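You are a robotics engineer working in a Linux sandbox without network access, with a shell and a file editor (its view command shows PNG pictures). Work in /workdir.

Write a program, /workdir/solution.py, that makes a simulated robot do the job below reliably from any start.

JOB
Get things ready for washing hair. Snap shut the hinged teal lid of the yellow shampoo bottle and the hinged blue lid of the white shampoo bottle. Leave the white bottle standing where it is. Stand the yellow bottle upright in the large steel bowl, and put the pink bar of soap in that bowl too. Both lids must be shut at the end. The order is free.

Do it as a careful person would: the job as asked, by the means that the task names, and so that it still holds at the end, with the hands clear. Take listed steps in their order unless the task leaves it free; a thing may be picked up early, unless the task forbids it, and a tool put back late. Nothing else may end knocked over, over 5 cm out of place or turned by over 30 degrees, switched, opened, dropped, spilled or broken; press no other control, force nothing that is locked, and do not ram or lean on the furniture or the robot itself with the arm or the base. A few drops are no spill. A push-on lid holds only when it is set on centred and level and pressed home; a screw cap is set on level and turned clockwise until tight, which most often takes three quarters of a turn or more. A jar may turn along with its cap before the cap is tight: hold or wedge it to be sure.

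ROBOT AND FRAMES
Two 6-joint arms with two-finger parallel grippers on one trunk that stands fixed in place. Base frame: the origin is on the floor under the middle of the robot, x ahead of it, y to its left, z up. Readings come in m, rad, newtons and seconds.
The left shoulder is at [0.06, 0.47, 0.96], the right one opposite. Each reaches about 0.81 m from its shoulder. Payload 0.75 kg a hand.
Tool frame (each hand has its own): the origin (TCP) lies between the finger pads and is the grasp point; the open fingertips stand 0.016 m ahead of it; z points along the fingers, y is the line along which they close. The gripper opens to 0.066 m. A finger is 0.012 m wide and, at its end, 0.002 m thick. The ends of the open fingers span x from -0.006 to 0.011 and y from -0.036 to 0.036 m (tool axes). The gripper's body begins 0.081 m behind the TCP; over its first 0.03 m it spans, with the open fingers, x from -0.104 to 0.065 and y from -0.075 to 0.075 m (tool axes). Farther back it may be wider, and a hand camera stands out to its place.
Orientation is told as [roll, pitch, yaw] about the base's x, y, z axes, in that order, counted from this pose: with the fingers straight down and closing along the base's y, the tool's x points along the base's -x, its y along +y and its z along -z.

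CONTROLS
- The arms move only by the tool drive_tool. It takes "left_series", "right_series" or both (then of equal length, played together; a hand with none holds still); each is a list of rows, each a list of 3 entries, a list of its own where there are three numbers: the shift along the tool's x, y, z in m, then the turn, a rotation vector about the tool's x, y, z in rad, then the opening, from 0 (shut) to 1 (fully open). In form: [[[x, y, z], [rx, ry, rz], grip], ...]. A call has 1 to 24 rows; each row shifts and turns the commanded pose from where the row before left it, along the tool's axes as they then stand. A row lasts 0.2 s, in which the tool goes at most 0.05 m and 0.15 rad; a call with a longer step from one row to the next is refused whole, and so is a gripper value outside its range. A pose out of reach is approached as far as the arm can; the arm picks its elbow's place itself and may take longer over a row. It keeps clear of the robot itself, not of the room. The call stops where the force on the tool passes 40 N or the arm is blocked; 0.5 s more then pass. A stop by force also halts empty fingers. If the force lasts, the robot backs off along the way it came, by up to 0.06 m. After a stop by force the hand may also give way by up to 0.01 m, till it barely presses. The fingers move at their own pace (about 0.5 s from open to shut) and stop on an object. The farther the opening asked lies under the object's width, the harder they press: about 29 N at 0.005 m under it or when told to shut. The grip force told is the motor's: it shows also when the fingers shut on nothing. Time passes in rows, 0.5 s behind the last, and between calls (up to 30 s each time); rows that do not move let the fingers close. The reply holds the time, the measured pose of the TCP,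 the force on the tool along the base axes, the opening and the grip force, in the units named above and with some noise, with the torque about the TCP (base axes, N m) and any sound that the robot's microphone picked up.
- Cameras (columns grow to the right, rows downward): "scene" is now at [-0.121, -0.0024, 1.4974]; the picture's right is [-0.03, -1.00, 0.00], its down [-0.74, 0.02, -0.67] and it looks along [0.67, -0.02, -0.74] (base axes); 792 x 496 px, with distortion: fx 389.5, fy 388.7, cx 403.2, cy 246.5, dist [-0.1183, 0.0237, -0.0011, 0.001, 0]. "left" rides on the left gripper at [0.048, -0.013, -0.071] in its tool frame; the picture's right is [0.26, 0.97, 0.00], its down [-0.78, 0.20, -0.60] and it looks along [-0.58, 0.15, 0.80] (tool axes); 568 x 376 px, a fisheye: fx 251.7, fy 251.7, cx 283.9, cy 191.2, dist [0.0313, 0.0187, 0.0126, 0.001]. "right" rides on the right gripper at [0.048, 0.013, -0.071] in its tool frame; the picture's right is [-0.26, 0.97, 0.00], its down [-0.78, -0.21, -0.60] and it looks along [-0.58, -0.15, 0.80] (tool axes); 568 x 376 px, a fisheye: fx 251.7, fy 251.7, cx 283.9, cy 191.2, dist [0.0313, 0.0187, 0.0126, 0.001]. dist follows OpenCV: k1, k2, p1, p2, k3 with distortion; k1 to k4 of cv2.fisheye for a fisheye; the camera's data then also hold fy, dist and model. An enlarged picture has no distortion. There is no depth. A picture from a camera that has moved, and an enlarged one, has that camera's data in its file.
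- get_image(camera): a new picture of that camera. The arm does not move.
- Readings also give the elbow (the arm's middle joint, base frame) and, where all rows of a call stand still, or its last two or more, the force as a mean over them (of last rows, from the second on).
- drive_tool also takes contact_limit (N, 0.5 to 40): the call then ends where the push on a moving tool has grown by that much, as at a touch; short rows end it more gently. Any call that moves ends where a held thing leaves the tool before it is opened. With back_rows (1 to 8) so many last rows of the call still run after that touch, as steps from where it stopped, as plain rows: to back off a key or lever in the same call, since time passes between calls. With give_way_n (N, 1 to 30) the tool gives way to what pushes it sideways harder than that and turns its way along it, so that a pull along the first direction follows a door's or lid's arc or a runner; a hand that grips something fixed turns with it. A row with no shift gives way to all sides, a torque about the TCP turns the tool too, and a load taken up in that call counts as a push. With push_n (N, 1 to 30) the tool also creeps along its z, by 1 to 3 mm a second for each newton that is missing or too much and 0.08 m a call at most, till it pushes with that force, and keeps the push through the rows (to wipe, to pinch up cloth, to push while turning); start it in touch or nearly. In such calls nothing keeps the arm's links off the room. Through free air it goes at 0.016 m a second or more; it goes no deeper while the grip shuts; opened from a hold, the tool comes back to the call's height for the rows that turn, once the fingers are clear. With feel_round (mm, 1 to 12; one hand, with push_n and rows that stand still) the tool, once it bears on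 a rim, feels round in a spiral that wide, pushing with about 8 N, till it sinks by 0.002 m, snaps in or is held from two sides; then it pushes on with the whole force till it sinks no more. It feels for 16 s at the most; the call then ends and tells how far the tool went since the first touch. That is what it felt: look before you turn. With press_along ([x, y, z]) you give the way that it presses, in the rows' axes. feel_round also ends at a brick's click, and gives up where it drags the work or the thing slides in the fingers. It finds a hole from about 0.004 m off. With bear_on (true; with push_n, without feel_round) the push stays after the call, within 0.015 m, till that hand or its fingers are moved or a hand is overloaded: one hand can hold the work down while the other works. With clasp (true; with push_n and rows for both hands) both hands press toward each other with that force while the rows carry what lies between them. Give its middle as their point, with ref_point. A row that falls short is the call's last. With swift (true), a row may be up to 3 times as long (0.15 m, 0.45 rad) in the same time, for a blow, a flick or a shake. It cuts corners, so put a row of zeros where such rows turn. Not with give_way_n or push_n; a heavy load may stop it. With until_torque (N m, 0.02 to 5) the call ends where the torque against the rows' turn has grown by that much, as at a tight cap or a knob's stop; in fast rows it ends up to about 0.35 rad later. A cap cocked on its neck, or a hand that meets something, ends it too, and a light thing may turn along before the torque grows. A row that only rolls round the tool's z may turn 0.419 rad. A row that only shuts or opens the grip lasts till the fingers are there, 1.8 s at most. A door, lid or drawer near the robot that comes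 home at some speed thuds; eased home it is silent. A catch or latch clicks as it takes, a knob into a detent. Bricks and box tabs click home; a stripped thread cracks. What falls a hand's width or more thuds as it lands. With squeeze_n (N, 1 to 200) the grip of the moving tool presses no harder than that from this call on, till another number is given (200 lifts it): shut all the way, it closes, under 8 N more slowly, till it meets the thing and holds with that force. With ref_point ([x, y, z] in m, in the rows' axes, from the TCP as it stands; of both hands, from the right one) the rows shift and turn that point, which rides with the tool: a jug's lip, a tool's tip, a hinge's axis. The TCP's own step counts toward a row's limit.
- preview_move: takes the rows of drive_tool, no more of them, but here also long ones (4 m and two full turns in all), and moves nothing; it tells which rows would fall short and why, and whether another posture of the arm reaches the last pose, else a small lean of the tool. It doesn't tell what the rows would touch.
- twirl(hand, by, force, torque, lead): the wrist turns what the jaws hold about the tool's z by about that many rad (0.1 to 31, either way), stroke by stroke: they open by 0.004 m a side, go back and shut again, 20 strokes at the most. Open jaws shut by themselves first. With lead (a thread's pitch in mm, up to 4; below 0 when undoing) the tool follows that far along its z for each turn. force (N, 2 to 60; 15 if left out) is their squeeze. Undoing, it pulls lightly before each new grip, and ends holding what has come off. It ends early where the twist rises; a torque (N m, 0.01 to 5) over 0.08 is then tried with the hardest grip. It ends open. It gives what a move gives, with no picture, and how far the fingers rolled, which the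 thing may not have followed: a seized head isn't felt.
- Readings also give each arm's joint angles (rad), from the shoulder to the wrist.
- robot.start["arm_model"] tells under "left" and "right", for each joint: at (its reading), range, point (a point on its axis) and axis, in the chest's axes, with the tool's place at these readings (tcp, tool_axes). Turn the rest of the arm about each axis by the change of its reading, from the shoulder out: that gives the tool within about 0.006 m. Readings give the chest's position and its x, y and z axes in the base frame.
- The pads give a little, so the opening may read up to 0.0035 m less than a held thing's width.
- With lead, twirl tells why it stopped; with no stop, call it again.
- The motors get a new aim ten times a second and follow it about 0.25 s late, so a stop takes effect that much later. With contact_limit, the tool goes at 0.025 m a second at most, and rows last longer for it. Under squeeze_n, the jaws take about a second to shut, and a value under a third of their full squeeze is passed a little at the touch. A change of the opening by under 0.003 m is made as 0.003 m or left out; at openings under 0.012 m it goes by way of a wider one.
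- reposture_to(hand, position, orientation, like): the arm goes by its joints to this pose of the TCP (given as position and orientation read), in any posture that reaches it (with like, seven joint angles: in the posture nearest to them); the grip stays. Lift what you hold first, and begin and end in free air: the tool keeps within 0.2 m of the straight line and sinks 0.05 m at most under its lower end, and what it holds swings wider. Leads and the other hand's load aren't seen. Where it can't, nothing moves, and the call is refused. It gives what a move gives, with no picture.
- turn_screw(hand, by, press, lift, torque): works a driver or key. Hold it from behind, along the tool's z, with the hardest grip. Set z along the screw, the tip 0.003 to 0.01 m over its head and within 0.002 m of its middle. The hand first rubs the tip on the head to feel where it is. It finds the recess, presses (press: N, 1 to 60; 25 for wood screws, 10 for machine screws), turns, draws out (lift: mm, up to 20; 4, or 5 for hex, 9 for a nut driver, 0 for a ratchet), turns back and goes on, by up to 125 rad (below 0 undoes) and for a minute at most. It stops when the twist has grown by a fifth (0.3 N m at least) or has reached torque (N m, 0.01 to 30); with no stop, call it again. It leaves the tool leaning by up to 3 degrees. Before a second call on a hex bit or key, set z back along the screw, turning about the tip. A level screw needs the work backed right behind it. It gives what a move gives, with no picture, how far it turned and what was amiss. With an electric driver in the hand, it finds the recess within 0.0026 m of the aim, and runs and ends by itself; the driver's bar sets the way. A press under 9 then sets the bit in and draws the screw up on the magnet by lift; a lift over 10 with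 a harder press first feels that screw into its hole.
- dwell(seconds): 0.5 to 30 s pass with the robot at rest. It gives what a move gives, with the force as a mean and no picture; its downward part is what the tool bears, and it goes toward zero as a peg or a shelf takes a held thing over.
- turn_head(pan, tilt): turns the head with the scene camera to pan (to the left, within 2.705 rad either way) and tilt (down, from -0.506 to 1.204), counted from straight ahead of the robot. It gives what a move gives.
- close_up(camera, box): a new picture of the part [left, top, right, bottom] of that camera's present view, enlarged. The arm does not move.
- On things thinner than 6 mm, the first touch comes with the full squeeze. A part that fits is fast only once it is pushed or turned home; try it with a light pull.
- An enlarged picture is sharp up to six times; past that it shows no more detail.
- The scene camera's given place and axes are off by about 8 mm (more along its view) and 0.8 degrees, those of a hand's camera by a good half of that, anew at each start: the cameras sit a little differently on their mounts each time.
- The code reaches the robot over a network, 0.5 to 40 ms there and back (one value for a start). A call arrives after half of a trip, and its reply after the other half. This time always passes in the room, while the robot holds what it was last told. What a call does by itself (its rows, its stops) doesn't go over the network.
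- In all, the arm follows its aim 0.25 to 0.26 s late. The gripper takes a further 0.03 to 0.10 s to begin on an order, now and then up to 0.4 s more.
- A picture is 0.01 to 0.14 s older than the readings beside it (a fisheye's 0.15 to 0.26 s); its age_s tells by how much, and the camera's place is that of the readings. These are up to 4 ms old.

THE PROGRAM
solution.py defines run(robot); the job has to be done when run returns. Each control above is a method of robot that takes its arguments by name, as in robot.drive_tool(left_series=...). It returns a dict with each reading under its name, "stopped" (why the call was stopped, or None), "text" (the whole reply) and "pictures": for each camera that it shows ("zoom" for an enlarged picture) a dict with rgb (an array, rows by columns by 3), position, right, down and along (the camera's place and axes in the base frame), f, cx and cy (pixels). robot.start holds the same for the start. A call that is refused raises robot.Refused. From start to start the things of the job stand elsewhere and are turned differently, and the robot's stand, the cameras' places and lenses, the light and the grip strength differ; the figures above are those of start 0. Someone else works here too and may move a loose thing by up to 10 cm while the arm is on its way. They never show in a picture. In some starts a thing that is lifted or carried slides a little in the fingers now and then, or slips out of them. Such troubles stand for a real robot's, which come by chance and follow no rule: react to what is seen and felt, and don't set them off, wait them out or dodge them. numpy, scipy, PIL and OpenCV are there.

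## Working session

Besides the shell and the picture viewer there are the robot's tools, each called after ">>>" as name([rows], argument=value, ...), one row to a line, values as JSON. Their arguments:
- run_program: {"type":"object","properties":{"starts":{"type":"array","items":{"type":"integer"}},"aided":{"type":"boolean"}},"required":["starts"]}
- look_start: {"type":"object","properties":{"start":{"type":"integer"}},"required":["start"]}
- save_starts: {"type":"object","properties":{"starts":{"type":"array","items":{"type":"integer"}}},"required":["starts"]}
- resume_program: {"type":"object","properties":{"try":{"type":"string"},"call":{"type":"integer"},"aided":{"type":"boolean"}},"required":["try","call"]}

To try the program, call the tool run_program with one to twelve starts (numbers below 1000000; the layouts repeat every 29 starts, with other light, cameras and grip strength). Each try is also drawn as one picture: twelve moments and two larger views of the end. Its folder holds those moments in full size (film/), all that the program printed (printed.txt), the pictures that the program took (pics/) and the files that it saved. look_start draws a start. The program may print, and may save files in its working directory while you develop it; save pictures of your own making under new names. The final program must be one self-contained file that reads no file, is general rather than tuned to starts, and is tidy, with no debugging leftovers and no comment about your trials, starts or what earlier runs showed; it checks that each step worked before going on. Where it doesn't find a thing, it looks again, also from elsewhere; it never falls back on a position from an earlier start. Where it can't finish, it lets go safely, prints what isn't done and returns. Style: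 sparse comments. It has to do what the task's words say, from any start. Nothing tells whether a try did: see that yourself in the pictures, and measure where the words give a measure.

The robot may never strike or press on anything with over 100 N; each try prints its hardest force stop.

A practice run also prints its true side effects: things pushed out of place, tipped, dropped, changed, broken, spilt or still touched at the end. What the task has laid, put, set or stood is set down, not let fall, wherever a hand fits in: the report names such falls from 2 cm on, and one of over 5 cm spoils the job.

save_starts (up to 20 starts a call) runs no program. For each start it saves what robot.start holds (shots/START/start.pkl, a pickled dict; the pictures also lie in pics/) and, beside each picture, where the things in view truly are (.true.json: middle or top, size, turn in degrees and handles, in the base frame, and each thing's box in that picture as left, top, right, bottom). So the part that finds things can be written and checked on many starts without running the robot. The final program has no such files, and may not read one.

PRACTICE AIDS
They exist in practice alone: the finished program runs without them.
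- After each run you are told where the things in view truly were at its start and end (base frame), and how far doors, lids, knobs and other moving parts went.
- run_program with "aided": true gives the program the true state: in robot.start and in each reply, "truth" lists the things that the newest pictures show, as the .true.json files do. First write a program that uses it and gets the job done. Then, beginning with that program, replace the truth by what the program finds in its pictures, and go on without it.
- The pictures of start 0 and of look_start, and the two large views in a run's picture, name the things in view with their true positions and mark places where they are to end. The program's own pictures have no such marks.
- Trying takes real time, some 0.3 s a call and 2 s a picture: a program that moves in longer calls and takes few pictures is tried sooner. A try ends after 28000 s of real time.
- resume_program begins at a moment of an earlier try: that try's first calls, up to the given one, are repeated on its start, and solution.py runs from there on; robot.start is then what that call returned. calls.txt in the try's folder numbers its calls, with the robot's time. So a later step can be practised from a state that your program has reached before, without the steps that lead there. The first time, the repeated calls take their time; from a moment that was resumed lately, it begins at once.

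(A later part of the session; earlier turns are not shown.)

```bash
cd /workdir/dev; cat a_head.py c_view.py d_shapes.py
```

```text
"""Snap both shampoo lids shut, then put the soap and the yellow bottle into the steel bowl."""
from collections import namedtuple
from functools import partial
from itertools import product

import cv2
import numpy as np
from scipy.optimize import least_squares
from scipy.spatial import cKDTree
from scipy.spatial.transform import Rotation

X, Y, UP = np.eye(3)
DOWN_POSE = np.diag([-1.0, 1.0, -1.0])
TABLE = 0.85
BOWL_FLOOR = TABLE + 0.004
RIM = TABLE + 0.125
BOTTLE_HEIGHT = 0.195
OPENING = 0.066
WRIST = 0.2
REACH = 0.588
HANDOVER_COST = 0.9
LIDDED = ("white bottle", "yellow bottle")

Pose = namedtuple("Pose", "p R lid", defaults=[0.0])


class Trouble(Exception):
    """A step that cannot be carried out as things stand."""


def norm(v):
    return np.linalg.norm(v, axis=-1)


def unit(v):
    return np.asarray(v, float) / norm(v)[..., None]


def rot(v):
    return cv2.Rodrigues(np.asarray(v, float))[0]


def rotvec(R):
    return Rotation.from_matrix(R).as_rotvec()


def heading(azimuth):
    return np.stack([np.cos(azimuth), np.sin(azimuth), 0 * azimuth], -1)


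def bearing(v):
    return np.arctan2(v[1], v[0])


def wrap(angle, period=2 * np.pi):
    return (angle + period / 2) % period - period / 2


def aim(azimuth, tilt, roll=0.0):
    """Tool axes for fingers that lean from straight down by tilt towards azimuth."""
    return rot(azimuth * UP) @ rot(-tilt * Y) @ DOWN_POSE @ rot(roll * UP)


def put(points, frame):
    return np.asarray(points) @ frame.R.T + frame.p


def compose(frame, pose):
    return Pose(put(pose.p, frame), frame.R @ pose.R, pose.lid)


def inverse(pose):
    return Pose(-pose.R.T @ pose.p, pose.R.T)


def shifted(pose, by):
    return pose._replace(p=pose.p + by)


def backed(pose, distance):
    return shifted(pose, -distance * pose.R[:, 2])


def lean(pose):
    return np.arccos(np.clip(pose.R[2, 2], -1, 1))


# Hue range in degrees, least saturation and least brightness, after white balance.
COLOURS = {"yellow": (38, 62, 0.45, 0.10), "teal": (158, 202, 0.20, 0.045),
           "blue": (210, 235, 0.33, 0.10), "pink": (322, 358, 0.17, 0.10)}


class View:
    """A picture with its camera."""

    def __init__(self, picture, shift=0.0, bowl=None):
        self.bowl = bowl
        self.position = np.array(picture["position"], float) + shift
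        self.axes = Rotation.from_matrix([picture[k] for k in ("right", "down", "along")]).as_matrix()
        f = picture["f"]
        self.K = np.array([[f, 0, picture["cx"]], [0, picture.get("fy", f), picture["cy"]], [0, 0, 1]], float)
        self.dist = np.array(picture.get("dist", np.zeros(5)), float)
        self.fisheye = picture.get("model") == "fisheye"
        rgb = cv2.GaussianBlur(picture["rgb"].astype(np.float32) / 255, (0, 0), 0.8)
        self.size = np.array(rgb.shape[1::-1])
        top, low = rgb.max(2), rgb.min(2)
        grey = rgb[(top > 0.25) & (top < 0.97) & (low > 0.72 * top)]
        cast = np.median(grey / grey.mean(1, keepdims=True), 0) if len(grey) > 500 else np.ones(3)
        self.rgb = rgb / cast.astype(np.float32)
        self.hsv = cv2.cvtColor(self.rgb, cv2.COLOR_RGB2HSV)

    def project(self, points):
        x, y, z = np.moveaxis((points - self.position) @ self.axes.T, -1, 0)
        k = self.dist
        if self.fisheye:
            r = np.hypot(x, y) + 1e-9
            t = np.arctan2(r, z)
            gain = t * np.polyval([k[3], k[2], k[1], k[0], 1], t * t) / r
            u, v = x * gain, y * gain
        else:
            x, y = x / np.maximum(z, 1e-3), y / np.maximum(z, 1e-3)
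            r2 = x * x + y * y
            gain = np.polyval([k[4], k[1], k[0], 1], r2) + 2 * k[2] * y + 2 * k[3] * x
            u, v = x * gain + k[3] * r2, y * gain + k[2] * r2
        return np.stack([u, v], -1) * np.diag(self.K)[:2] + self.K[:2, 2]

    def rays(self, pixels):
        model = cv2.fisheye if self.fisheye else cv2
        flat = model.undistortPoints(np.reshape(pixels, (-1, 1, 2)).astype(float), self.K, self.dist)[:, 0]
        rays = np.c_[flat, np.ones(len(flat))] @ self.axes
        return rays / np.linalg.norm(rays, axis=1, keepdims=True)

    def at_height(self, pixels, z):
        rays = self.rays(pixels)
        return self.position + rays * ((z - self.position[2]) / np.minimum(rays[:, 2:], -0.02))

    def scale(self, point):
        """Pixels to a metre at that point."""
        return self.K[0, 0] / np.linalg.norm(point - self.position)

    def sample(self, image, pixels):
        pixels = pixels.astype(np.float32)
        return cv2.remap(image, pixels[..., 0], pixels[..., 1], cv2.INTER_LINEAR, borderMode=cv2.BORDER_REPLICATE)

    def mask(self, colour):
        low, high, saturation, value = COLOURS[colour]
        h, s, v = cv2.split(self.hsv)
        mask = ((h > low) & (h < high) & (s > saturation) & (v > value)).astype(np.uint8)
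        square = np.ones((3, 3), np.uint8)
        return cv2.morphologyEx(cv2.morphologyEx(mask, cv2.MORPH_CLOSE, square), cv2.MORPH_OPEN, square)

    def blobs(self, colour):
        """Middles and areas of the patches of a colour, largest first."""
        _, _, stats, middles = cv2.connectedComponentsWithStats(self.mask(colour))
        return [(middles[i], stats[i, 4]) for i in 1 + np.argsort(-stats[1:, 4])]

    def outline(self, colour, point, radius, count=160):
        """Rays to the edges of the patches of a colour that lie about a point."""
        mask = self.mask(colour)
        soft = cv2.GaussianBlur(mask.astype(np.float32), (0, 0), 1.5)
        slope = np.dstack(np.gradient(soft)[::-1])
        toward = point - self.position
        reach = np.cos(np.arctan(radius / np.linalg.norm(toward)))
        pieces = [c[:, 0] for c in cv2.findContours(mask, cv2.RETR_EXTERNAL, cv2.CHAIN_APPROX_NONE)[0]
                  if cv2.contourArea(c) > (0.008 * self.scale(point)) ** 2]
        pieces = [c for c in pieces if (self.rays(c) @ unit(toward)).max() > reach]
        if not pieces:
            return np.zeros((0, 3))
        largest = max(map(cv2.contourArea, pieces))
        edge = np.vstack([c for c in pieces if cv2.contourArea(c) > 0.2 * largest])
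        edge = edge[np.all((edge > 4) & (edge < self.size - 5), axis=1)]
        if len(edge) < 12:
            return np.zeros((0, 3))
        edge = edge[np.linspace(0, len(edge) - 1, min(count, len(edge))).astype(int)]
        out = -slope[edge[:, 1], edge[:, 0]]
        out /= np.linalg.norm(out, axis=1, keepdims=True) + 1e-9
        steps = np.arange(-3, 4.01, 0.5)
        profile = self.sample(self.rgb, edge[:, None] + steps[:, None] * out[:, None])
        change = np.linalg.norm(np.diff(profile, axis=1), axis=2) ** 3 + 1e-12
        offset = change @ (steps[1:] - 0.25) / change.sum(1)
        edge = edge + offset[:, None] * out
        free = profile[:, -1].max(1) > min(0.16, 0.4 * np.median(profile[:, 0].max(1)))
        if self.bowl:
            free &= np.abs(norm(self.at_height(edge, RIM) - self.bowl.p) - 0.125) > 0.009
        return self.rays(edge)[free]

    def edge_scores(self, wire, shifts, blur, signed):
        """How well a wire of short segments lies on edges of the picture, for each shift of it."""
        light = cv2.GaussianBlur(np.log(self.rgb.mean(2) + 0.05), (0, 0), blur)
        pixels = self.project(wire[:, 0] + shifts[:, None])
        along = unit(self.project(wire[:, 1] + shifts[:, None]) - pixels)
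        slope = self.sample(np.dstack(np.gradient(light)[::-1]) * blur, pixels)
        across = slope[..., 1] * along[..., 0] - slope[..., 0] * along[..., 1]
        strength = (0.4 * across if signed else np.abs(across)) - 0.5 * np.abs(np.sum(slope * along, -1))
        return np.tanh(strength / 0.06).mean(1)

    def align(self, wire, spread, signed=False):
        """The shift that lays a wire on the picture's edges, and its score."""
        middle = wire.mean((0, 1))
        along = unit(middle - self.position)
        across = unit(np.cross(self.axes[1], along))
        depth = 1 if signed else 3
        grid = np.array(list(product(range(-4, 5), repeat=3))) @ [across, np.cross(along, across), depth * along]
        shift, step = np.zeros(3), spread / 4
        while step > 0.0002:
            shifts = shift + step * grid
            scores = self.edge_scores(wire, shifts, max(0.8, 0.5 * step * self.scale(middle)), signed)
            shift, step = shifts[scores.argmax()], step / 2.5
        return shift, scores.max()


def slab(*rings):
    """Corners of a convex body from its rings: height, half length, half width, squareness."""
    circle = heading(np.linspace(0, 2 * np.pi, 32, endpoint=False))[:, :2]
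    return np.vstack([np.c_[np.sign(circle) * np.abs(circle) ** (2 / n) * [a, b], np.full(32, z)]
                      for z, a, b, n in rings])


def block(low, high, spacing=0.015):
    return np.array(list(product(*[np.linspace(a, b, int((b - a) / spacing) + 2) for a, b in zip(low, high)])))


def skin(corners):
    """Points all over a slab, some 8 mm apart."""
    rings = corners.reshape(-1, 32, 3)
    rings = np.concatenate([[rings[0] * [0, 0, 1]], rings, [rings[-1] * [0, 0, 1]]])
    return np.vstack([np.linspace(a, b, int(norm(b - a).max() / 0.008) + 2).reshape(-1, 3)
                      for a, b in zip(rings, rings[1:])])


def ring(radius, z=0.0, count=72):
    angle = np.linspace(0, 2 * np.pi, count, endpoint=False)
    return radius * heading(angle[:, None] + [0, 0.01]) + z * UP


# A bottle's frame lies in the top of its cap; its x points from the hinge to the lid's tab.
HINGE = np.array([-0.021, 0, 0.001])
CAP = slab((-0.015, 0.0202, 0.0202, 2), (0, 0.0202, 0.0202, 2))
LID = slab((-0.0016, 0.0202, 0.0202, 2), (0.0083, 0.0202, 0.0202, 2))
TAB = block((0.015, -0.0068, 0.0007), (0.0241, 0.0068, 0.0034))
SHOULDER = (-0.0403, 0.0196, 0.031, 2.4)
BODY = slab((-0.194, 0.016, 0.029, 2.8), (-0.1886, 0.0216, 0.0375, 2.8), (-0.0556, 0.0216, 0.0375, 2.8),
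            (-0.0477, 0.0201, 0.0361, 2.8), SHOULDER)
NECK = slab(SHOULDER, (-0.016, 0.016, 0.016, 2))
SOAP = slab(*[(0.003 * np.sign(a) + 0.012 * np.sin(a), 0.031 + 0.012 * np.cos(a), 0.015 + 0.012 * np.cos(a), 3.6)
              for a in np.radians([-90, -65, -35, -1, 1, 35, 65, 90])])
# The bowl's frame lies in the middle of its rim.
RIM_WIRE = np.vstack([ring(0.1297), ring(0.1225, -0.0035)])
BOWL = np.vstack([ring(0.1228 * np.cos(a), -0.0117 - 0.1228 * np.sin(a), 120)[:, 0]
                  for a in np.linspace(-0.07, 1.1, 24)] + [ring(0.13, 0, 120)[:, 0]])
# The outline of an open finger as its hand's camera sees it.
FINGER_EDGE = np.array([[0.0134, 0.0495, -0.012], [0.0088, 0.0336, 0.0164],
                        [-0.0008, 0.0331, 0.0152], [-0.0179, 0.0379, -0.03]])
FINGER_WIRE = np.array([(a + (b - a) * (part + np.array([[0], [0.01 * side]]))) * [1, side, 1]
                        for side in (-1, 1) for a, b in zip(FINGER_EDGE, FINGER_EDGE[1:])
                        for part in np.linspace(0.1, 0.9, 10)])
PAD = np.array([0.003, 0.0, 0.0])
GRIP_WIDTH = {"soap": 0.053, "yellow bottle": 0.04}
COLOURS_OF = {"white bottle": ("blue",), "yellow bottle": ("teal", "yellow"), "soap": ("pink",)}


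def parts(colour, pose):
    """The convex parts of that colour, in the base frame."""
    if colour in ("pink", "yellow"):
        return [put(part, pose) for part in ([SOAP] if colour == "pink" else [BODY, NECK])]
    swing = Pose(HINGE, rot(-pose.lid * Y))
    return [put(part, pose) for part in (CAP, put(LID - HINGE, swing), put(TAB - HINGE, swing))]


def surface(name, pose):
    if name == "bowl":
        return put(BOWL, pose)
    if name == "soap":
        return put(skin(SOAP), pose)
    lid = put(np.vstack([skin(LID), TAB]) - HINGE, Pose(HINGE, rot(-pose.lid * Y)))
    return put(np.vstack([skin(BODY), skin(NECK), skin(CAP), lid]), pose)


def hand_points(sign):
    """Fingers, slide, cameras and wrist of a hand, in its tool frame."""
    fingers = [(0.003 + x * (0.005 + 0.021 * s), side * (0.033 + y * (0.002 + 0.024 * min(s, 0.8))), 0.016 - 0.071 * s)
               for s in np.linspace(0, 1, 8) for x in (-1, 0, 1) for y in (0, 1) for side in (-1, 1)]
    camera = [(x, y - 0.013 * sign, z) for y in (-0.01, 0, 0.01) for x, z in
              ((0.045, -0.078), (0.058, -0.066), (0.068, -0.078), (0.056, -0.091))]
    return np.vstack([fingers, camera, block((-0.028, -0.075, -0.111), (0.03, 0.075, -0.081)),
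                      block((-0.112, -0.024, -0.15), (-0.05, 0.024, -0.1)),
                      block((-0.035, -0.04, -0.24), (0.035, 0.04, -0.12), 0.02)])


def rise_needed(points, bowl, margin=0.0):
    """How far points must be raised to keep that margin over the bowl."""
    radius = norm((points - bowl.p)[..., :2]) + margin
    inside = np.maximum(BOWL_FLOOR, RIM - 0.0117 - np.sqrt(np.maximum(0.1228 ** 2 - radius ** 2, 0)))
    ground = np.select([radius < 0.1228, radius < 0.14 + 2 * margin], [inside, RIM], TABLE)
    return np.max(ground + bowl.p[2] - RIM + margin - points[..., 2], axis=-1)


def outside(points, corners):
    """Signed distance of plane points from the convex hull of corners."""
    hull = corners[cv2.convexHull(corners.astype(np.float32), returnPoints=False)[:, 0]]
    side = np.roll(hull, -1, 0) - hull
    normal = side[:, ::-1] * [1, -1] / (norm(side)[:, None] + 1e-12)
    return (points @ normal.T - np.sum(hull * normal, 1)).max(1)


def fit(view, name, guesses, slack):
    """The pose whose outline matches the view best, and the share of edge points that agree with it.

    slack tells how far a guess may be off: three shifts, three turns and the lid's angle.
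    """
    def flat(vectors, frame):
        local = vectors @ frame
        return local[:, :2] / np.maximum(local[:, 2:], 0.005)

    sightings = []
    for colour in COLOURS_OF[name]:
        corners = np.vstack([part for guess in guesses for part in parts(colour, guess)])
        middle = (corners.min(0) + corners.max(0)) / 2
        along, depth = unit(middle - view.position), norm(middle - view.position)
        across = unit(np.cross(view.axes[1], along))
        frame = np.c_[across, np.cross(along, across), along]
        rays = view.outline(colour, middle, 0.6 * norm(corners - middle).max() + slack[0])
        edge = flat(rays[rays @ along > 0.3], frame)
        if len(edge) >= 20 and colour in ("pink", "yellow"):
            edge = edge[depth * outside(edge, edge) > -0.002]
        if len(edge) >= 20:
            sightings.append((colour, frame, depth, edge))
    if not sightings:
        return None, 0.0

    def gaps(pose):
        return np.concatenate([depth * np.min([outside(edge, flat(part - view.position, frame))
                                               for part in parts(colour, pose)], 0)
                               for colour, frame, depth, edge in sightings])

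    def moved(guess, x):
        x = x * slack
        return Pose(guess.p + x[:3], rot(x[3:6]) @ guess.R, guess.lid + x[6])

    def residuals(x, guess, width):
        gap = gaps(moved(guess, x)) / width
        return np.r_[np.sign(gap) * np.sqrt(np.log1p(gap ** 2) * 40 * len(sightings) / len(gap)), x]

    tries = [(guess, np.zeros(7)) for guess in guesses]
    for width, keep in ((0.008, 4), (0.0025, 2), (0.0008, 1)):
        results = [(least_squares(residuals, x, args=(guess, width), max_nfev=10, ftol=1e-3), guess)
                   for guess, x in tries]
        tries = [(guess, result.x) for result, guess in sorted(results, key=lambda r: r[0].cost)[:keep]]
    pose = moved(*tries[0])
    return pose, np.mean(np.abs(gaps(pose)) < 0.0016)
```

```bash
cd /workdir/dev; cat b_arm.py e_eyes.py
```

```text
class Arm:
    """One arm: its kinematics, and moves that lead the joints through their friction."""

    def __init__(self, robot, side):
        self.robot, self.side = robot, side
        self.sign = 1 if side == "left" else -1
        model, chest = robot.start["arm_model"][side], np.array(robot.start["chest position"])
        self.used = [i for i, (low, high) in enumerate(model["range"]) if high > low]
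        self.q0 = np.array(model["at"])[self.used]
        self.low, self.high = np.array(model["range"])[self.used].T
        self.points = np.array(model["point"])[self.used] + chest
        self.axes = unit(np.array(model["axis"])[self.used])
        self.tool0 = Pose(model["tcp"] + chest, Rotation.from_matrix(np.transpose(model["tool_axes"])).as_matrix())
        self.shoulder = self.points[1]
        self.body = hand_points(self.sign)
        self.grip, self.heard = 1.0, ""
        self.holds, self.held = None, None
        self.read(robot.start)
        self.command, self.lead = self.q, np.zeros(6)

    def read(self, reply):
        turned = Rotation.from_euler("xyz", reply[self.side + "_orientation"]).as_matrix()
        self.pose = Pose(np.array(reply[self.side + "_position"]), turned @ DOWN_POSE)
        self.opening = reply[self.side + "_opening"]
        self.heard += str(reply.get("heard") or "")
        self.q = self.solve(self.pose, np.array(reply[self.side + "_joint angles"])[self.used])[0]

    def chain(self, q):
        """The tool's pose, and each joint's axis and place."""
        R, t, axes, points = np.eye(3), np.zeros(3), [], []
        for axis, point, turn in zip(self.axes, self.points, q - self.q0):
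            axes.append(R @ axis)
            points.append(R @ point + t)
            R = R @ rot(axis * turn)
            t = points[-1] - R @ point
        return compose(Pose(t, R), self.tool0), np.array(axes), np.array(points)

    def tool(self, q):
        return self.chain(q)[0]

    def solve(self, goal, q):
        for _ in range(40):
            tool, axes, points = self.chain(q)
            error = np.r_[goal.p - tool.p, WRIST * rotvec(goal.R @ tool.R.T)]
            if norm(error) < 1e-4:
                break
            J = np.vstack([np.cross(axes, tool.p - points).T, WRIST * axes.T])
            step = np.linalg.solve(J.T @ J + 2e-5 * np.eye(6), J.T @ error)
            q = np.clip(q + step * min(1.0, 0.4 / np.abs(step).max()), self.low, self.high)
        return q, norm(error)

    def stretch(self, pose):
        return norm(backed(pose, WRIST).p - self.shoulder)

    def azimuth(self, point):
        return bearing(point - self.shoulder)

    def reachable(self, pose):
        """The pose, drawn in level towards the shoulder if it lies too far out."""
        wrist = backed(pose, WRIST).p - self.shoulder
        excess = norm(wrist[:2]) - np.sqrt((REACH - 0.001) ** 2 - wrist[2] ** 2)
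        return shifted(pose, -max(0, excess) * heading(bearing(wrist)))

    def posture(self, pose):
        """Joint angles for a pose, with the forearm rolled least; None if out of reach."""
        if not 0.2 < self.stretch(pose) < REACH + 0.008:
            return None
        wrist = backed(pose, WRIST).p
        q = np.array([-self.sign * self.azimuth(wrist), 0, 1.2, 0, 0, 0])
        for _ in range(7):
            straight, axes, points = self.chain(q)
            q[:3] += np.clip(np.linalg.solve(np.cross(axes[:3], points[4] - points[:3]).T, wrist - points[4]), -0.5, 0.5)
        a, b, c = Rotation.from_matrix(straight.R.T @ pose.R @ rot(1e-4 * Y)).as_euler("ZYZ")
        signs = np.sign(np.sum(axes[3:] * straight.R.T[[2, 1, 2]], 1))
        both = [np.r_[q[:3], wrap(signs * angles)] for angles in ((a, b, c), (a + np.pi, -b, c + np.pi))]
        both = [q for q in both if np.all((q > self.low + 0.1) & (q < self.high - 0.1))]
        return min(both, key=lambda q: q[3] ** 2 + 0.7 * q[5] ** 2, default=None)

    def straight(self, way, q, step=0.03, turn=0.11):
        """Joint angles along straight lines through the poses of way."""
        track, last = [], self.tool(q)
        for goal in way:
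            swing = rotvec(goal.R @ last.R.T)
            count = int(max(norm(goal.p - last.p) / step, norm(swing) / turn)) + 1
            for part in np.arange(1, count + 1) / count:
                q, miss = self.solve(Pose(last.p + part * (goal.p - last.p), rot(part * swing) @ last.R), q)
                if miss > 0.003:
                    raise Trouble(f"the {self.side} arm cannot reach there")
                track.append(q)
            last = goal
        return track

    def jointwise(self, postures, step):
        """Joint angles along straight lines in joint space."""
        track, last = [], self.q
        for q in postures:
            count = int(np.max(np.abs(q - last) / [step / 0.7, step / 0.7, step / 0.5, 0.14, 0.11, 0.14])) + 1
            track += list(np.linspace(last, q, count + 1)[1:])
            last = q
        return track

    def friction(self, q):
        """Each joint's sag and the half-width of its dead band."""
        tool, _, points = self.chain(q)
        levers = (np.array([points[2], points[4], tool.p]) - self.shoulder) @ heading(self.azimuth(points[4]))
        lever = levers @ [0.35, 0.4, 0.25]
        return (np.array([0, 40 * lever, 0, 0, 3, 0]) / 1000,
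                np.array([3.5, 10.5 + 23 * lever, 8.5, 4.5, 5, 4.5]) / 1000)

    def send(self, commands, **options):
        """Drive the commanded pose through these joint angles."""
        rows, (p, R, _) = [], self.tool(self.command)
        for goal in map(self.tool, commands):
            swing = rotvec(R.T @ goal.R)
            count = int(max(norm(goal.p - p) / 0.048, norm(swing) / 0.145)) + 1
            for _ in range(count):
                rows.append([(R.T @ (goal.p - p) / count).tolist(), (swing / count).tolist(), self.grip])
                R = R @ rot(swing / count)
            p = goal.p
        for first in range(0, len(rows), 24):
            reply = self.robot.drive_tool(**{self.side + "_series": rows[first:first + 24]}, **options)
            self.read(reply)
            if reply["stopped"]:
                sag, band = self.friction(self.q)
                self.command, self.lead = self.q, np.clip(sag / band, -1, 1)
                raise Trouble(f"the {self.side} arm was stopped: {reply['stopped']}")
        self.command = commands[-1]

    def follow(self, track, touching=False):
        commands, last, lead = [], self.q, self.lead
        for i, q in enumerate(track):
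            ahead = track[min(i + 1, len(track) - 1)] - last
            lead = np.where(np.abs(ahead) > 0.002, np.sign(ahead), lead)
            sag, band = self.friction(q)
            if i == 0 and np.any(np.abs(lead - self.lead)[:3] > 0.5) and not touching:
                commands.append(self.q - sag + 0.9 * lead * band)
            commands.append(q - sag + lead * band)
            last = q
        self.lead = lead
        self.send(commands + commands[-1:])
        if not touching:
            self.command = self.q - sag + lead * band

    def move(self, *way, step=0.03, within=None, touching=False):
        """Straight moves through the poses; with within, the last is corrected until it is that near."""
        self.follow(self.straight(way, self.q, step), touching)
        for _ in range(2):
            if within and norm(self.pose.p - way[-1].p) > within:
                self.follow(self.straight(way[-1:], self.q, step))

    def nudge(self, by):
        """Shift the commanded pose, whatever the hand bears on."""
        self.send([self.solve(shifted(self.tool(self.command), by), self.command)[0]])

    def settle(self, depth):
        """Sink in small steps until the hand bears on something; tells whether it does."""
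        floor, stalls = self.pose.p[2] - depth, 0
        while stalls < 2 and self.pose.p[2] > floor:
            before = self.pose.p[2]
            self.nudge(-0.0035 * UP)
            stalls = stalls + 1 if before - self.pose.p[2] < 0.0012 else 0
        return stalls == 2

    def set_grip(self, grip):
        self.grip = grip
        self.send([self.command] * 3)


class Eyes:
    """Finds the things, and keeps their last known poses."""

    def __init__(self, robot, arms):
        self.robot = robot
        self.arms = {arm.side: arm for arm in arms}
        self.things = {}
        self.scene_shift, self.trust = np.zeros(3), 1.0
        self.seen_near = {}
        self.mounts = {side: (np.zeros(3), 0.5) for side in self.arms}
        for side, picture in robot.start["pictures"].items():
            if side in self.arms:
                self.check_mount(self.arms[side], picture)

    def check_mount(self, arm, picture):
        """Learn from the open fingertips where the hand's camera really sits."""
        if arm.opening > OPENING - 0.001:
            shift, score = View(picture).align(put(FINGER_WIRE, arm.pose), 0.014, signed=True)
            if score > self.mounts[arm.side][1]:
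                self.mounts[arm.side] = (-arm.pose.R.T @ shift, score)

    def view(self, camera, box=None):
        reply = self.robot.get_image(camera=camera) if box is None else self.robot.close_up(camera=camera, box=box)
        picture = reply["pictures"][camera if box is None else "zoom"]
        if camera == "scene":
            return View(picture, self.scene_shift, self.things.get("bowl"))
        arm = self.arms[camera]
        if box is None and self.mounts[camera][1] < 0.8:
            self.check_mount(arm, picture)
        return View(picture, arm.pose.R @ self.mounts[camera][0])

    def zoom(self, camera, view, points, margin):
        pixels, margin = view.project(points), margin * view.scale(points.mean(0))
        box = np.r_[np.maximum(pixels.min(0) - margin, 0), np.minimum(pixels.max(0) + margin, view.size - 1)]
        if np.any(box[2:] - box[:2] < 12):
            return view
        return self.view(camera, box.astype(int).tolist())

    def find_bowl(self, view):
        """Locate the rim; as its height is known, that also corrects the scene camera."""
        places = np.array(list(product(np.arange(0.25, 0.8, 0.005), np.arange(-0.45, 0.45, 0.005), [RIM])))
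        middle = places[view.edge_scores(ring(0.126), places, 1.2, False).argmax()]
        shift, score = self.zoom("scene", view, RIM_WIRE[:, 0] + middle, 0.015).align(RIM_WIRE + middle, 0.012)
        if score < 0.42:
            return None
        correction = -shift[2] * UP
        self.scene_shift = self.scene_shift + correction
        view.position += correction
        return Pose(middle + shift + correction, np.eye(3))

    def find(self, name, camera, view):
        """Search a view for a thing that stands or lies on the table or in the bowl."""
        soap = name == "soap"
        height = TABLE + (0.017 if soap else BOTTLE_HEIGHT + 0.001)
        tip = {"soap": 0.1, "white bottle": 0.015, "yellow bottle": 0.08}[name]
        slack = np.array([0.03, 0.03, 0.004, tip, tip, 1, 0.5])
        if camera != "scene":
            slack[2:5] = 0.02, 0.1, 0.1
        for pixel, area in view.blobs(COLOURS_OF[name][0])[:4]:
            p = view.at_height(pixel, height + 0.005)[0] - 0.005 * UP
            if area < (0.016 * view.scale(p)) ** 2 or not (0.15 < p[0] < 0.85 and abs(p[1]) < 0.7):
                continue
            guesses = [Pose(p, rot(yaw * UP), lid) for yaw in np.arange(4 if soap else 8) * np.pi / 4
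                       for lid in ([0] if soap else [0.1, 1.8])]
            outline = np.vstack([part for colour in COLOURS_OF[name] for part in parts(colour, guesses[0])])
            close = self.zoom(camera, view, outline, 0.045)
            known = self.things.get(name)
            for tries in ([known] if known and norm(known.p - p) < 0.06 else []), guesses:
                pose, quality = fit(close, name, tries, slack) if tries else (None, 0)
                if quality > 0.55:
                    return pose
        return None

    def survey(self, names):
        """Look for things with the scene camera; returns those that were not found."""
        view, found = self.view("scene"), []
        for name in names:
            pose = self.find_bowl(view) if name == "bowl" else self.find(name, "scene", view)
            if pose:
                self.things[name] = pose
                found.append(name)
        for name in self.seen_near.keys() & found:
            error = (self.seen_near[name].p - self.things[name].p) * [1, 1, 0]
            if norm(error) < 0.05 * self.trust:
                self.scene_shift = self.scene_shift + self.trust * error
                self.things.update({other: shifted(self.things[other], self.trust * error) for other in found})
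                self.trust = 0.5
        self.seen_near.clear()
        return [name for name in names if name not in found]

    def measure(self, arm, name, expected, slack=(0.015, 0.015, 0.015, 0.08, 0.08, 0.15, 0.4)):
        """The pose of a thing near a hand, by that hand's camera."""
        pose, quality = fit(self.view(arm.side), name, [expected], np.array(slack))
        if quality < 0.45:
            raise Trouble(f"the {arm.side} hand does not see the {name}")
        return pose

    def measure_load(self, arm):
        """Measure a load over the bowl with the scene camera, so that both share its errors."""
        view, expected = self.view("scene"), compose(arm.pose, arm.held)
        close = self.zoom("scene", view, surface(arm.holds, expected), 0.04)
        pose, quality = fit(close, arm.holds, [expected], np.array([0.02, 0.02, 0.005, 0.08, 0.08, 0.1, 0.01]))
        if quality < 0.45:
            raise Trouble(f"the {arm.holds} is not seen over the bowl")
        arm.held = compose(inverse(arm.pose), pose)

    def check_bowl(self):
        expected = self.things["bowl"]
        if self.survey(["bowl"]) or norm(self.things["bowl"].p - expected.p) > 0.02:
            raise Trouble("the bowl is not where it was")

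    def look(self, arm, name):
        """Renew the pose of a thing that a hand is approaching."""
        expected = self.things[name]
        pose = self.things[name] = self.seen_near[name] = self.measure(arm, name, expected)
        if norm((pose.p - expected.p)[:2]) > 0.04:
            raise Trouble(f"the {name} is not where it was")
        return pose
```

```bash
cd /workdir/dev; cat f_job.py g_run.py
```

```text
def level(pose):
    """The same place and heading, upright."""
    return pose._replace(R=rot(bearing(pose.R[:, 0]) * UP))


def hand_at(point, R, local=PAD):
    """The tool pose that brings a point of the hand to a point in the room."""
    return Pose(point - R @ local, R)


def approach(goal, steep=0.0):
    """Poses that lead to a goal along the fingers or, with steep, more from above."""
    back = unit(steep * UP - (1 - steep) * goal.R[:, 2])
    return [shifted(goal, distance * back) for distance in (0.075, 0.03, 0)]


def cheapest(options, what):
    cost, choice = min(options, key=lambda option: option[0], default=(np.inf, None))
    if cost == np.inf:
        raise Trouble(f"there is no safe way to {what}")
    return choice


class Room:
    """The known things as obstacles, for checking and choosing motions."""

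    def __init__(self, things, without=()):
        clouds = [surface(name, pose) for name, pose in things.items() if name not in without]
        self.tree = cKDTree(np.vstack(clouds + [np.zeros(3)]))

    def clearance(self, arm, track, loaded=False):
        gap = 0.06
        points = np.vstack([arm.body, surface(arm.holds, arm.held)[::5]]) if loaded else arm.body
        for q in track:
            tool, _, joints = arm.chain(q)
            gap = min(gap, self.tree.query(put(points, tool), distance_upper_bound=0.06)[0].min(),
                      self.tree.query(np.linspace(joints[2], joints[4], 10), distance_upper_bound=0.1)[0].min() - 0.045,
                      put(arm.body[arm.body[:, 2] < -0.03], tool)[:, 2].min() - TABLE)
        return gap

    def cost(self, arm, way, margin):
        """How awkward it is to drive through way; infinite if out of reach or too near anything."""
        q = arm.posture(way[0]) if max(map(arm.stretch, way)) < REACH else None
        if q is None:
            return np.inf
        try:
            track = np.array([q] + arm.straight(way[1:], q, 0.03, 0.2))
        except Trouble:
            return np.inf
        gap = self.clearance(arm, track)
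        if gap < margin:
            return np.inf
        return (40 * max(0, margin + 0.018 - gap) + 2 * max(0, 0.35 - np.abs(track[:, 4]).min())
                + 0.3 * np.ptp(track[:, 3]) + 2 * max(0, 0.85 - track[:, 2].min())
                + max(0, np.abs(track[:, 3:]).max() - 2.0))

    def travel(self, arm, goal):
        """Go to a distant pose by the joints, raising the arm as far as the things require."""
        q = arm.posture(goal)
        if q is None:
            raise Trouble(f"the {arm.side} arm cannot reach there")
        wanted = min(0.045, self.clearance(arm, [arm.q, q], arm.holds) - 0.004)
        routes = []
        for lift in (0, 0.12, 0.25, 0.4, 0.6):
            up = np.array([0, -lift, 0, 0, 0, 0])
            track = arm.jointwise([arm.q + up, q + up, q] if lift else [q], 0.028 if arm.holds else 0.04)
            routes.append((self.clearance(arm, track, arm.holds), track))
            if routes[-1][0] >= wanted:
                break
        gap, track = max(routes, key=lambda route: route[0])
        if gap < min(wanted, 0.01):
            raise Trouble(f"the {arm.side} arm has no clear way")
        arm.follow(track)
        if norm(arm.pose.p - goal.p) > 0.01 or norm(rotvec(arm.pose.R @ goal.R.T)) > 0.06:
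            arm.move(goal)


class Job:
    def __init__(self, robot):
        self.robot = robot
        self.left, self.right = self.arms = Arm(robot, "left"), Arm(robot, "right")
        self.eyes = Eyes(robot, self.arms)
        self.things = self.eyes.things
        self.snapped, self.presses = set(), 0

    def room(self, *without):
        return Room(self.things, without)

    def other(self, arm):
        return self.right if arm is self.left else self.left

    def nearer_arm(self, name):
        return min(self.arms, key=lambda arm: norm(self.things[name].p - arm.shoulder))

    def park(self, arm):
        goal = Pose(np.array([0.25, 0.52 * arm.sign, 1.2]), aim(0, 0))
        if norm(arm.pose.p - goal.p) > 0.02:
            self.room().travel(arm, goal)

    def close_in(self, arm, name, way_for):
        """Approach a thing pose by pose, measuring it anew before each move."""
        way = way_for(self.things[name])
        self.room().travel(arm, way[0])
        for i in range(1, len(way)):
            arm.move(way_for(self.eyes.look(arm, name))[i], step=0.015, within=0.003)

    # The lids

    @staticmethod
    def sweep_way(bottle, azimuth, tilt):
        """Poses in which the open hand's rear finger swings the lid over."""
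        bottle = level(bottle)
        off = wrap(azimuth - bearing(bottle.R[:, 0]))
        side = -1 if off > 0 else 1
        R = aim(azimuth, tilt, side * 0.35 * abs(np.sin(off)))
        past = np.interp(abs(off), [0.8, 2.2], [0, 0.016]) * heading(azimuth)
        near_edge = side * np.interp(abs(off), [1.4, 1.85], [0, 0.018])
        return [hand_at(put(HINGE + [ahead, near_edge, height], bottle) + past, R, PAD + [0, -side * OPENING / 2, 0.016])
                for ahead, height in ((-0.036, 0.012), (-0.01, 0.025), (0.01, 0.027), (0.026, 0.021))]

    def plan_sweep(self, arm, name):
        bottle = self.things[name]
        lid_open, lid_shut = self.room(), Room({**self.things, name: bottle._replace(lid=0)})
        options = []
        for swing, tilt in product(np.radians(np.arange(-100, 101, 10)), np.radians([55, 66])):
            azimuth = arm.azimuth(bottle.p) + swing
            off = abs(wrap(azimuth - bearing(bottle.R[:, 0])))
            if off < 2.3:
                way = self.sweep_way(bottle, azimuth, tilt)
                cost = lid_open.cost(arm, approach(way[0]), 0.004) + lid_shut.cost(arm, way, 0.003)
                options.append((cost + 0.25 * swing ** 2 + 0.5 * off ** 2, (azimuth, tilt)))
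        return cheapest(options, f"swing the {name}'s lid")

    def sweep(self, arm, name):
        plan = self.plan_sweep(arm, name)
        self.close_in(arm, name, lambda bottle: approach(self.sweep_way(bottle, *plan)[0]))
        arm.move(*self.sweep_way(self.things[name], *plan)[1:], step=0.006)
        arm.move(shifted(backed(arm.pose, 0.025), 0.03 * UP))
        self.things[name] = self.things[name]._replace(lid=0.3)

    @staticmethod
    def press_way(bottle, R, lever):
        return [hand_at(put(HINGE + [ahead, 0, height], level(bottle)), R, np.array([0.009, 0, 0.016]))
                for ahead, height in ((0.026, 0.06), (0.026, 0.032), (lever, 0.016))]

    def plan_press(self, arm, name):
        bottle, others = self.things[name], self.room(name)
        options = []
        for swing, tilt in product(np.radians([0, -20, 20]), np.radians([25, 33, 41, 49, 57])):
            R = aim(arm.azimuth(bottle.p) + swing, tilt)
            options.append((others.cost(arm, self.press_way(bottle, R, 0.035), 0.015) + abs(swing) + tilt, R))
        return cheapest(options, f"press the {name}'s lid")

    def press(self, arm, name, lever):
        R = self.plan_press(arm, name)
        self.room().travel(arm, self.press_way(self.things[name], R, lever)[0])
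        if self.eyes.look(arm, name).lid > 0.65:
            raise Trouble(f"the {name}'s lid has not swung over")
        arm.grip, arm.heard = 0.0, ""
        arm.move(self.press_way(self.things[name], R, lever)[1], step=0.01, within=0.002)
        above, _, touch = self.press_way(self.eyes.look(arm, name), R, lever)
        arm.move(touch, step=0.005, touching=True)
        try:
            for _ in range(14):
                if "click" in arm.heard or arm.pose.p[2] < touch.p[2] - 0.018:
                    break
                arm.nudge(-0.004 * UP + 0.4 * (touch.p - arm.pose.p) * [1, 1, 0])
        finally:
            if "click" in arm.heard:
                self.snapped.add(name)
            arm.move(above, step=0.012, touching=True)
            arm.set_grip(1.0)
        if name not in self.snapped:
            raise Trouble(f"the {name}'s lid did not click")
        self.things[name] = self.things[name]._replace(lid=0.0)

    def shut(self, name):
        arm = self.nearer_arm(name)
        if self.things[name].lid > 0.6:
            self.sweep(arm, name)
        self.press(arm, name, 0.036)

    # Holding things

    def grasp(self, arm, name):
        arm.set_grip(0.0)
        if abs(arm.opening - GRIP_WIDTH[name]) > 0.006:
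            arm.set_grip(1.0)
            raise Trouble(f"the {arm.side} hand missed the {name}")
        arm.holds, arm.held = name, compose(inverse(arm.pose), self.things.pop(name))
        self.eyes.seen_near.pop(name, None)

    def check_hold(self, arm):
        """Make sure that the thing is still in the hand, and measure how it sits there."""
        if arm.opening < 0.025:
            raise Trouble(f"the {arm.holds} has slipped out of the {arm.side} hand")
        seen = self.eyes.measure(arm, arm.holds, compose(arm.pose, arm.held), (0.008,) * 3 + (0.12,) * 3 + (0.01,))
        arm.held = compose(inverse(arm.pose), seen)

    def release(self, arm):
        arm.set_grip(1.0)
        self.things[arm.holds] = compose(arm.pose, arm.held)
        arm.holds = None

    # The soap

    @staticmethod
    def soap_grasp(tilt, back):
        """The tool's pose in the soap's frame."""
        return hand_at(np.array([-back, 0, 0.008 * np.cos(tilt)]), aim(0, tilt))

    def plan_lay(self, arm, held):
        """The cost and the pose of bringing the held soap as low into the bowl as the hand allows."""
        bowl, options = self.things["bowl"], [(np.inf, None)]
        azimuth = arm.azimuth(bowl.p)
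        offsets = np.arange(-0.02, 0.041, 0.004)[:, None] * heading(azimuth)
        for tilt in np.radians(np.arange(10, 56, 3)):
            hand = Pose(bowl.p, aim(azimuth, tilt))
            soap = compose(hand, held)
            touch = rise_needed(put(SOAP, soap) + offsets[:, None], bowl)
            clear = rise_needed(put(arm.body[arm.body[:, 2] < -0.03], hand) + offsets[:, None], bowl, 0.008)
            for offset, low, free in zip(offsets, touch, clear):
                goal = shifted(hand, offset + max(low - 0.003, free) * UP)
                if arm.stretch(goal) < REACH - 0.001:
                    drop = soap.p[2] + max(low, free) - (bowl.p[2] - RIM + BOWL_FLOOR + 0.015)
                    options.append((50 * drop + 25 * max(0, free - low + 0.016) + 0.3 * abs(soap.R[2, 0]), goal))
        return min(options, key=lambda option: option[0])

    def plan_takeover(self, arm):
        """The cost of laying the soap down, and the grasp at one end that suits it best."""
        grasps = [self.soap_grasp(tilt, 0.019) for tilt in np.radians([20, 30, 40, 50, 60, 70])]
        return min(((self.plan_lay(arm, inverse(grasp))[0], grasp) for grasp in grasps), key=lambda option: option[0])

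    def plan_soap(self, arm):
        """A grasp that suits laying the soap down or handing it over, and how steeply to approach it."""
        soap, room, options = level(self.things["soap"]), self.room("soap"), []
        handed = self.plan_takeover(self.other(arm))[0] + HANDOVER_COST
        for tilt, back in product(np.radians(np.arange(-15, 46, 7.5)), (0, 0.019, -0.019)):
            grasp = self.soap_grasp(tilt, back)
            lay_cost = min(self.plan_lay(arm, inverse(grasp))[0], handed if back else np.inf)
            for turn, steep in product((0, np.pi), (0, 1)):
                choice = compose(Pose(0, rot(turn * UP)), grasp)
                cost = room.cost(arm, approach(compose(soap, choice), steep), 0.006)
                options.append((cost + lay_cost + 10 * abs(back) + 0.2 * (back * tilt < 0) + 0.1 * steep, (choice, steep)))
        return cheapest(options, "take the soap")

    def plan_meeting(self, giver, taker):
        """Where the giver holds the soap out over the bowl, and the taker's grasp of it."""
        room, options, grasp = self.room(), [], self.plan_takeover(taker)[1]
        for flip in (X, Y, UP, 0 * UP):
            choice = compose(Pose(0, rot(np.pi * flip)), grasp)
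            taking = compose(giver.held, choice)
            gap = cKDTree(giver.body).query(put(taker.body, taking))[0].min()
            if gap < 0.005 or taking.R[2, 2] > 0:
                continue
            for x, azimuth, roll in product((0.52, 0.48, 0.44), np.radians(np.arange(50, 111, 10)), (-1, 1)):
                place = np.array([x, 0, 1.14])
                give = hand_at(place, aim(-giver.sign * azimuth, np.pi / 2, roll * np.pi / 2), giver.held.p)
                cost = room.cost(giver, approach(give), 0.02) + room.cost(taker, approach(compose(give, taking)), 0.02)
                options.append((cost + 0.3 * abs(azimuth - 1.4) + 5 * abs(x - self.things["bowl"].p[0]) - 40 * gap,
                                (give, choice)))
        return min(options, key=lambda option: option[0], default=(np.inf, None))

    def hand_over(self, giver, taker, give, grasp):
        self.room().travel(giver, give)
        self.check_hold(giver)
        self.things["soap"] = compose(giver.pose, giver.held)
        self.close_in(taker, "soap", lambda soap: approach(compose(soap, grasp)))
        self.grasp(taker, "soap")
        giver.set_grip(1.0)
        giver.holds = None
        giver.move(backed(giver.pose, 0.08), step=0.015)
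        self.park(giver)
        self.check_hold(taker)

    def lay_way(self, arm):
        goal = cheapest([self.plan_lay(arm, arm.held)], "lay the soap into the bowl")
        top = self.things["bowl"].p[2] + 0.03 - put(SOAP, compose(goal, arm.held))[:, 2].min()
        return [arm.reachable(shifted(goal, rise * UP)) for rise in (top, 0.6 * top, 0.025, 0)]

    def lay_soap(self, arm):
        self.room().travel(arm, self.lay_way(arm)[0])
        self.check_hold(arm)
        self.eyes.check_bowl()
        way = self.lay_way(arm)
        arm.move(*way[:3], step=0.02)
        arm.move(way[3], step=0.007, touching=True)
        self.release(arm)
        arm.move(*way[2:0:-1], step=0.015)
        self.things["soap"] = self.eyes.measure(arm, "soap", self.things["soap"], (0.02, 0.02, 0.004, 0.15, 0.15, 0.4, 0.01))
        arm.move(way[0])

    def deliver_soap(self, arm):
        other = self.other(arm)
        if self.plan_takeover(other)[0] + HANDOVER_COST < self.plan_lay(arm, arm.held)[0]:
            cost, meeting = self.plan_meeting(arm, other)
            if cost < np.inf:
                self.hand_over(arm, other, *meeting)
                arm = other
        self.lay_soap(arm)

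    def take_soap(self):
        arm = self.nearer_arm("soap")
        grasp, steep = self.plan_soap(arm)
        self.close_in(arm, "soap", lambda soap: approach(compose(level(soap), grasp), steep))
        self.grasp(arm, "soap")
        arm.move(approach(arm.pose, steep)[0], step=0.015)
        self.check_hold(arm)
        self.deliver_soap(arm)

    # The yellow bottle

    def stand_way(self, arm, held, swing, side):
        """Poses that lower the bottle beside the soap and shove that aside; and how far it is shoved."""
        bowl, soap = self.things["bowl"], self.things["soap"]
        facing = bearing(held.R[2])
        R = rot((arm.azimuth(bowl.p) + swing - facing) * UP)
        away = side * heading(bearing(soap.R[:, 0]) + np.pi / 2)
        entry = max(0.0, (soap.p - bowl.p) @ away + 0.036 + (BODY @ R.T @ away).max())
        final = min(entry, 0.016)
        way = []
        for offset, margin in ((entry, 0.005), (0.5 * (entry + final), 0.005), (final, 0.005)):
            bottle = Pose(bowl.p + offset * away, R)
            way.append(compose(shifted(bottle, rise_needed(put(BODY, bottle), bowl, margin) * UP), inverse(held)))
        top = bowl.p[2] + 0.02 + BOTTLE_HEIGHT - compose(way[0], held).p[2]
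        return [arm.reachable(shifted(way[0], rise * UP)) for rise in (top, 0.6 * top, 0.25 * top)] + way, entry - final

    def plan_stand(self, arm, held, room, before):
        options = []
        for swing, side in product(np.radians([0, -12, 12]), (-1, 1)):
            way, shove = self.stand_way(arm, held, swing, side)
            drawn_in = norm((way[0].p - way[3].p)[:2])
            cost = room.cost(arm, before + way, 0.008) + 40 * shove + 10 * drawn_in + 3 * abs(swing)
            options.append((cost, (swing, side)))
        return min(options, key=lambda option: option[0])

    def lifted(self, arm, hand):
        return arm.reachable(shifted(hand, (RIM + 0.02 - TABLE) * UP))

    def plan_bottle(self, arm):
        """The grasp of the cap that lets the bottle end broadside to the soap."""
        bottle, room, options = level(self.things["yellow bottle"]), self.room("yellow bottle"), []
        for swing, tilt in product(np.radians(np.arange(-90, 91, 15)), np.radians([56, 63, 70, 77])):
            hand = hand_at(bottle.p - 0.002 * UP, aim(arm.azimuth(bottle.p) + swing, tilt))
            grasp, before = compose(inverse(bottle), hand), approach(hand) + [self.lifted(arm, hand)]
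            if room.cost(arm, before, 0.012) < np.inf:
                options.append((self.plan_stand(arm, inverse(grasp), room, before)[0] + 0.15 * swing ** 2, grasp))
        return cheapest(options, "take the yellow bottle")

    def take_bottle(self):
        arm = self.nearer_arm("yellow bottle")
        grasp = self.plan_bottle(arm)
        self.close_in(arm, "yellow bottle", lambda bottle: approach(compose(level(bottle), grasp)))
        self.grasp(arm, "yellow bottle")
        start = arm.pose
        arm.move(shifted(start, 0.02 * UP), step=0.008)
        self.check_hold(arm)
        arm.move(self.lifted(arm, start), step=0.02)
        self.stand_bottle(arm)

    def stand_bottle(self, arm):
        plan = cheapest([self.plan_stand(arm, arm.held, self.room(), [arm.reachable(arm.pose)])], "stand the yellow bottle in the bowl")
        arm.move(self.stand_way(arm, arm.held, *plan)[0][0], step=0.02)
        self.check_hold(arm)
        self.eyes.check_bowl()
        self.eyes.measure_load(arm)
        way = self.stand_way(arm, arm.held, *plan)[0]
        arm.move(*way[:3], step=0.015)
        arm.move(way[3], step=0.008)
        arm.move(*way[4:], step=0.005, touching=True)
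        arm.settle(0.025)
        self.release(arm)
        arm.move(shifted(backed(arm.pose, 0.06), 0.01 * UP), step=0.01)

    # The whole job

    def withdraw(self, arm):
        """Bring a hand into free air after a step has ended or broken off."""
        if arm.holds and arm.opening < 0.025:
            arm.holds = None
        if arm.holds:
            self.things.pop(arm.holds, None)
            rise = RIM + 0.02 - surface(arm.holds, compose(arm.pose, arm.held))[:, 2].min()
            if rise > 0.01:
                arm.move(*[arm.reachable(shifted(arm.pose, part * rise * UP)) for part in (0.3, 0.6, 1)], step=0.015)
            return
        if arm.grip < 1:
            arm.set_grip(1.0)
        room = self.room()
        if room.clearance(arm, [arm.q]) < 0.02:
            tracks = [arm.straight([arm.reachable(approach(arm.pose, steep)[0])], arm.q, 0.012) for steep in (0, 0.5, 1)]
            arm.follow(max(tracks, key=lambda track: sum(room.clearance(arm, [q]) for q in track)))
        self.park(arm)

    def in_bowl(self, name):
        return norm((self.things[name].p - self.things["bowl"].p)[:2]) < 0.075

    def take_stock(self):
        for arm in self.arms:
            self.withdraw(arm)
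        carried = [arm.holds for arm in self.arms]
        wanted = ["bowl"] if any(carried) else ["bowl", *LIDDED, "soap"]
        missing = self.eyes.survey(wanted)
        if missing == ["soap"] and "soap" in self.things and self.in_bowl("soap"):
            missing = []
        if missing:
            raise Trouble(f"cannot find the {missing[0]}")
        self.snapped -= {name for name in LIDDED if name in wanted and self.things[name].lid > 0.3}

    def steps_left(self):
        steps = [("put down the " + arm.holds, partial(self.deliver_soap if arm.holds == "soap" else self.stand_bottle, arm))
                 for arm in self.arms if arm.holds]
        steps += [(f"snap the {name}'s lid shut", partial(self.shut, name)) for name in LIDDED if name not in self.snapped]
        if "soap" not in self.things or not self.in_bowl("soap"):
            steps.append(("put the soap in the bowl", self.take_soap))
        if "yellow bottle" not in self.things or not self.in_bowl("yellow bottle") or lean(self.things["yellow bottle"]) > 0.12:
            steps.append(("stand the yellow bottle in the bowl", self.take_bottle))
        return steps


def run(robot):
    job = Job(robot)
    robot.turn_head(pan=0, tilt=0.8)
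    for _ in range(12):
        try:
            job.take_stock()
            steps = job.steps_left()
            if not steps:
                print("Done.")
                return
            steps[0][1]()
        except (Trouble, robot.Refused) as trouble:
            print("Trouble:", trouble)
    print("Not done:", "; ".join(what for what, _ in job.steps_left()))
```

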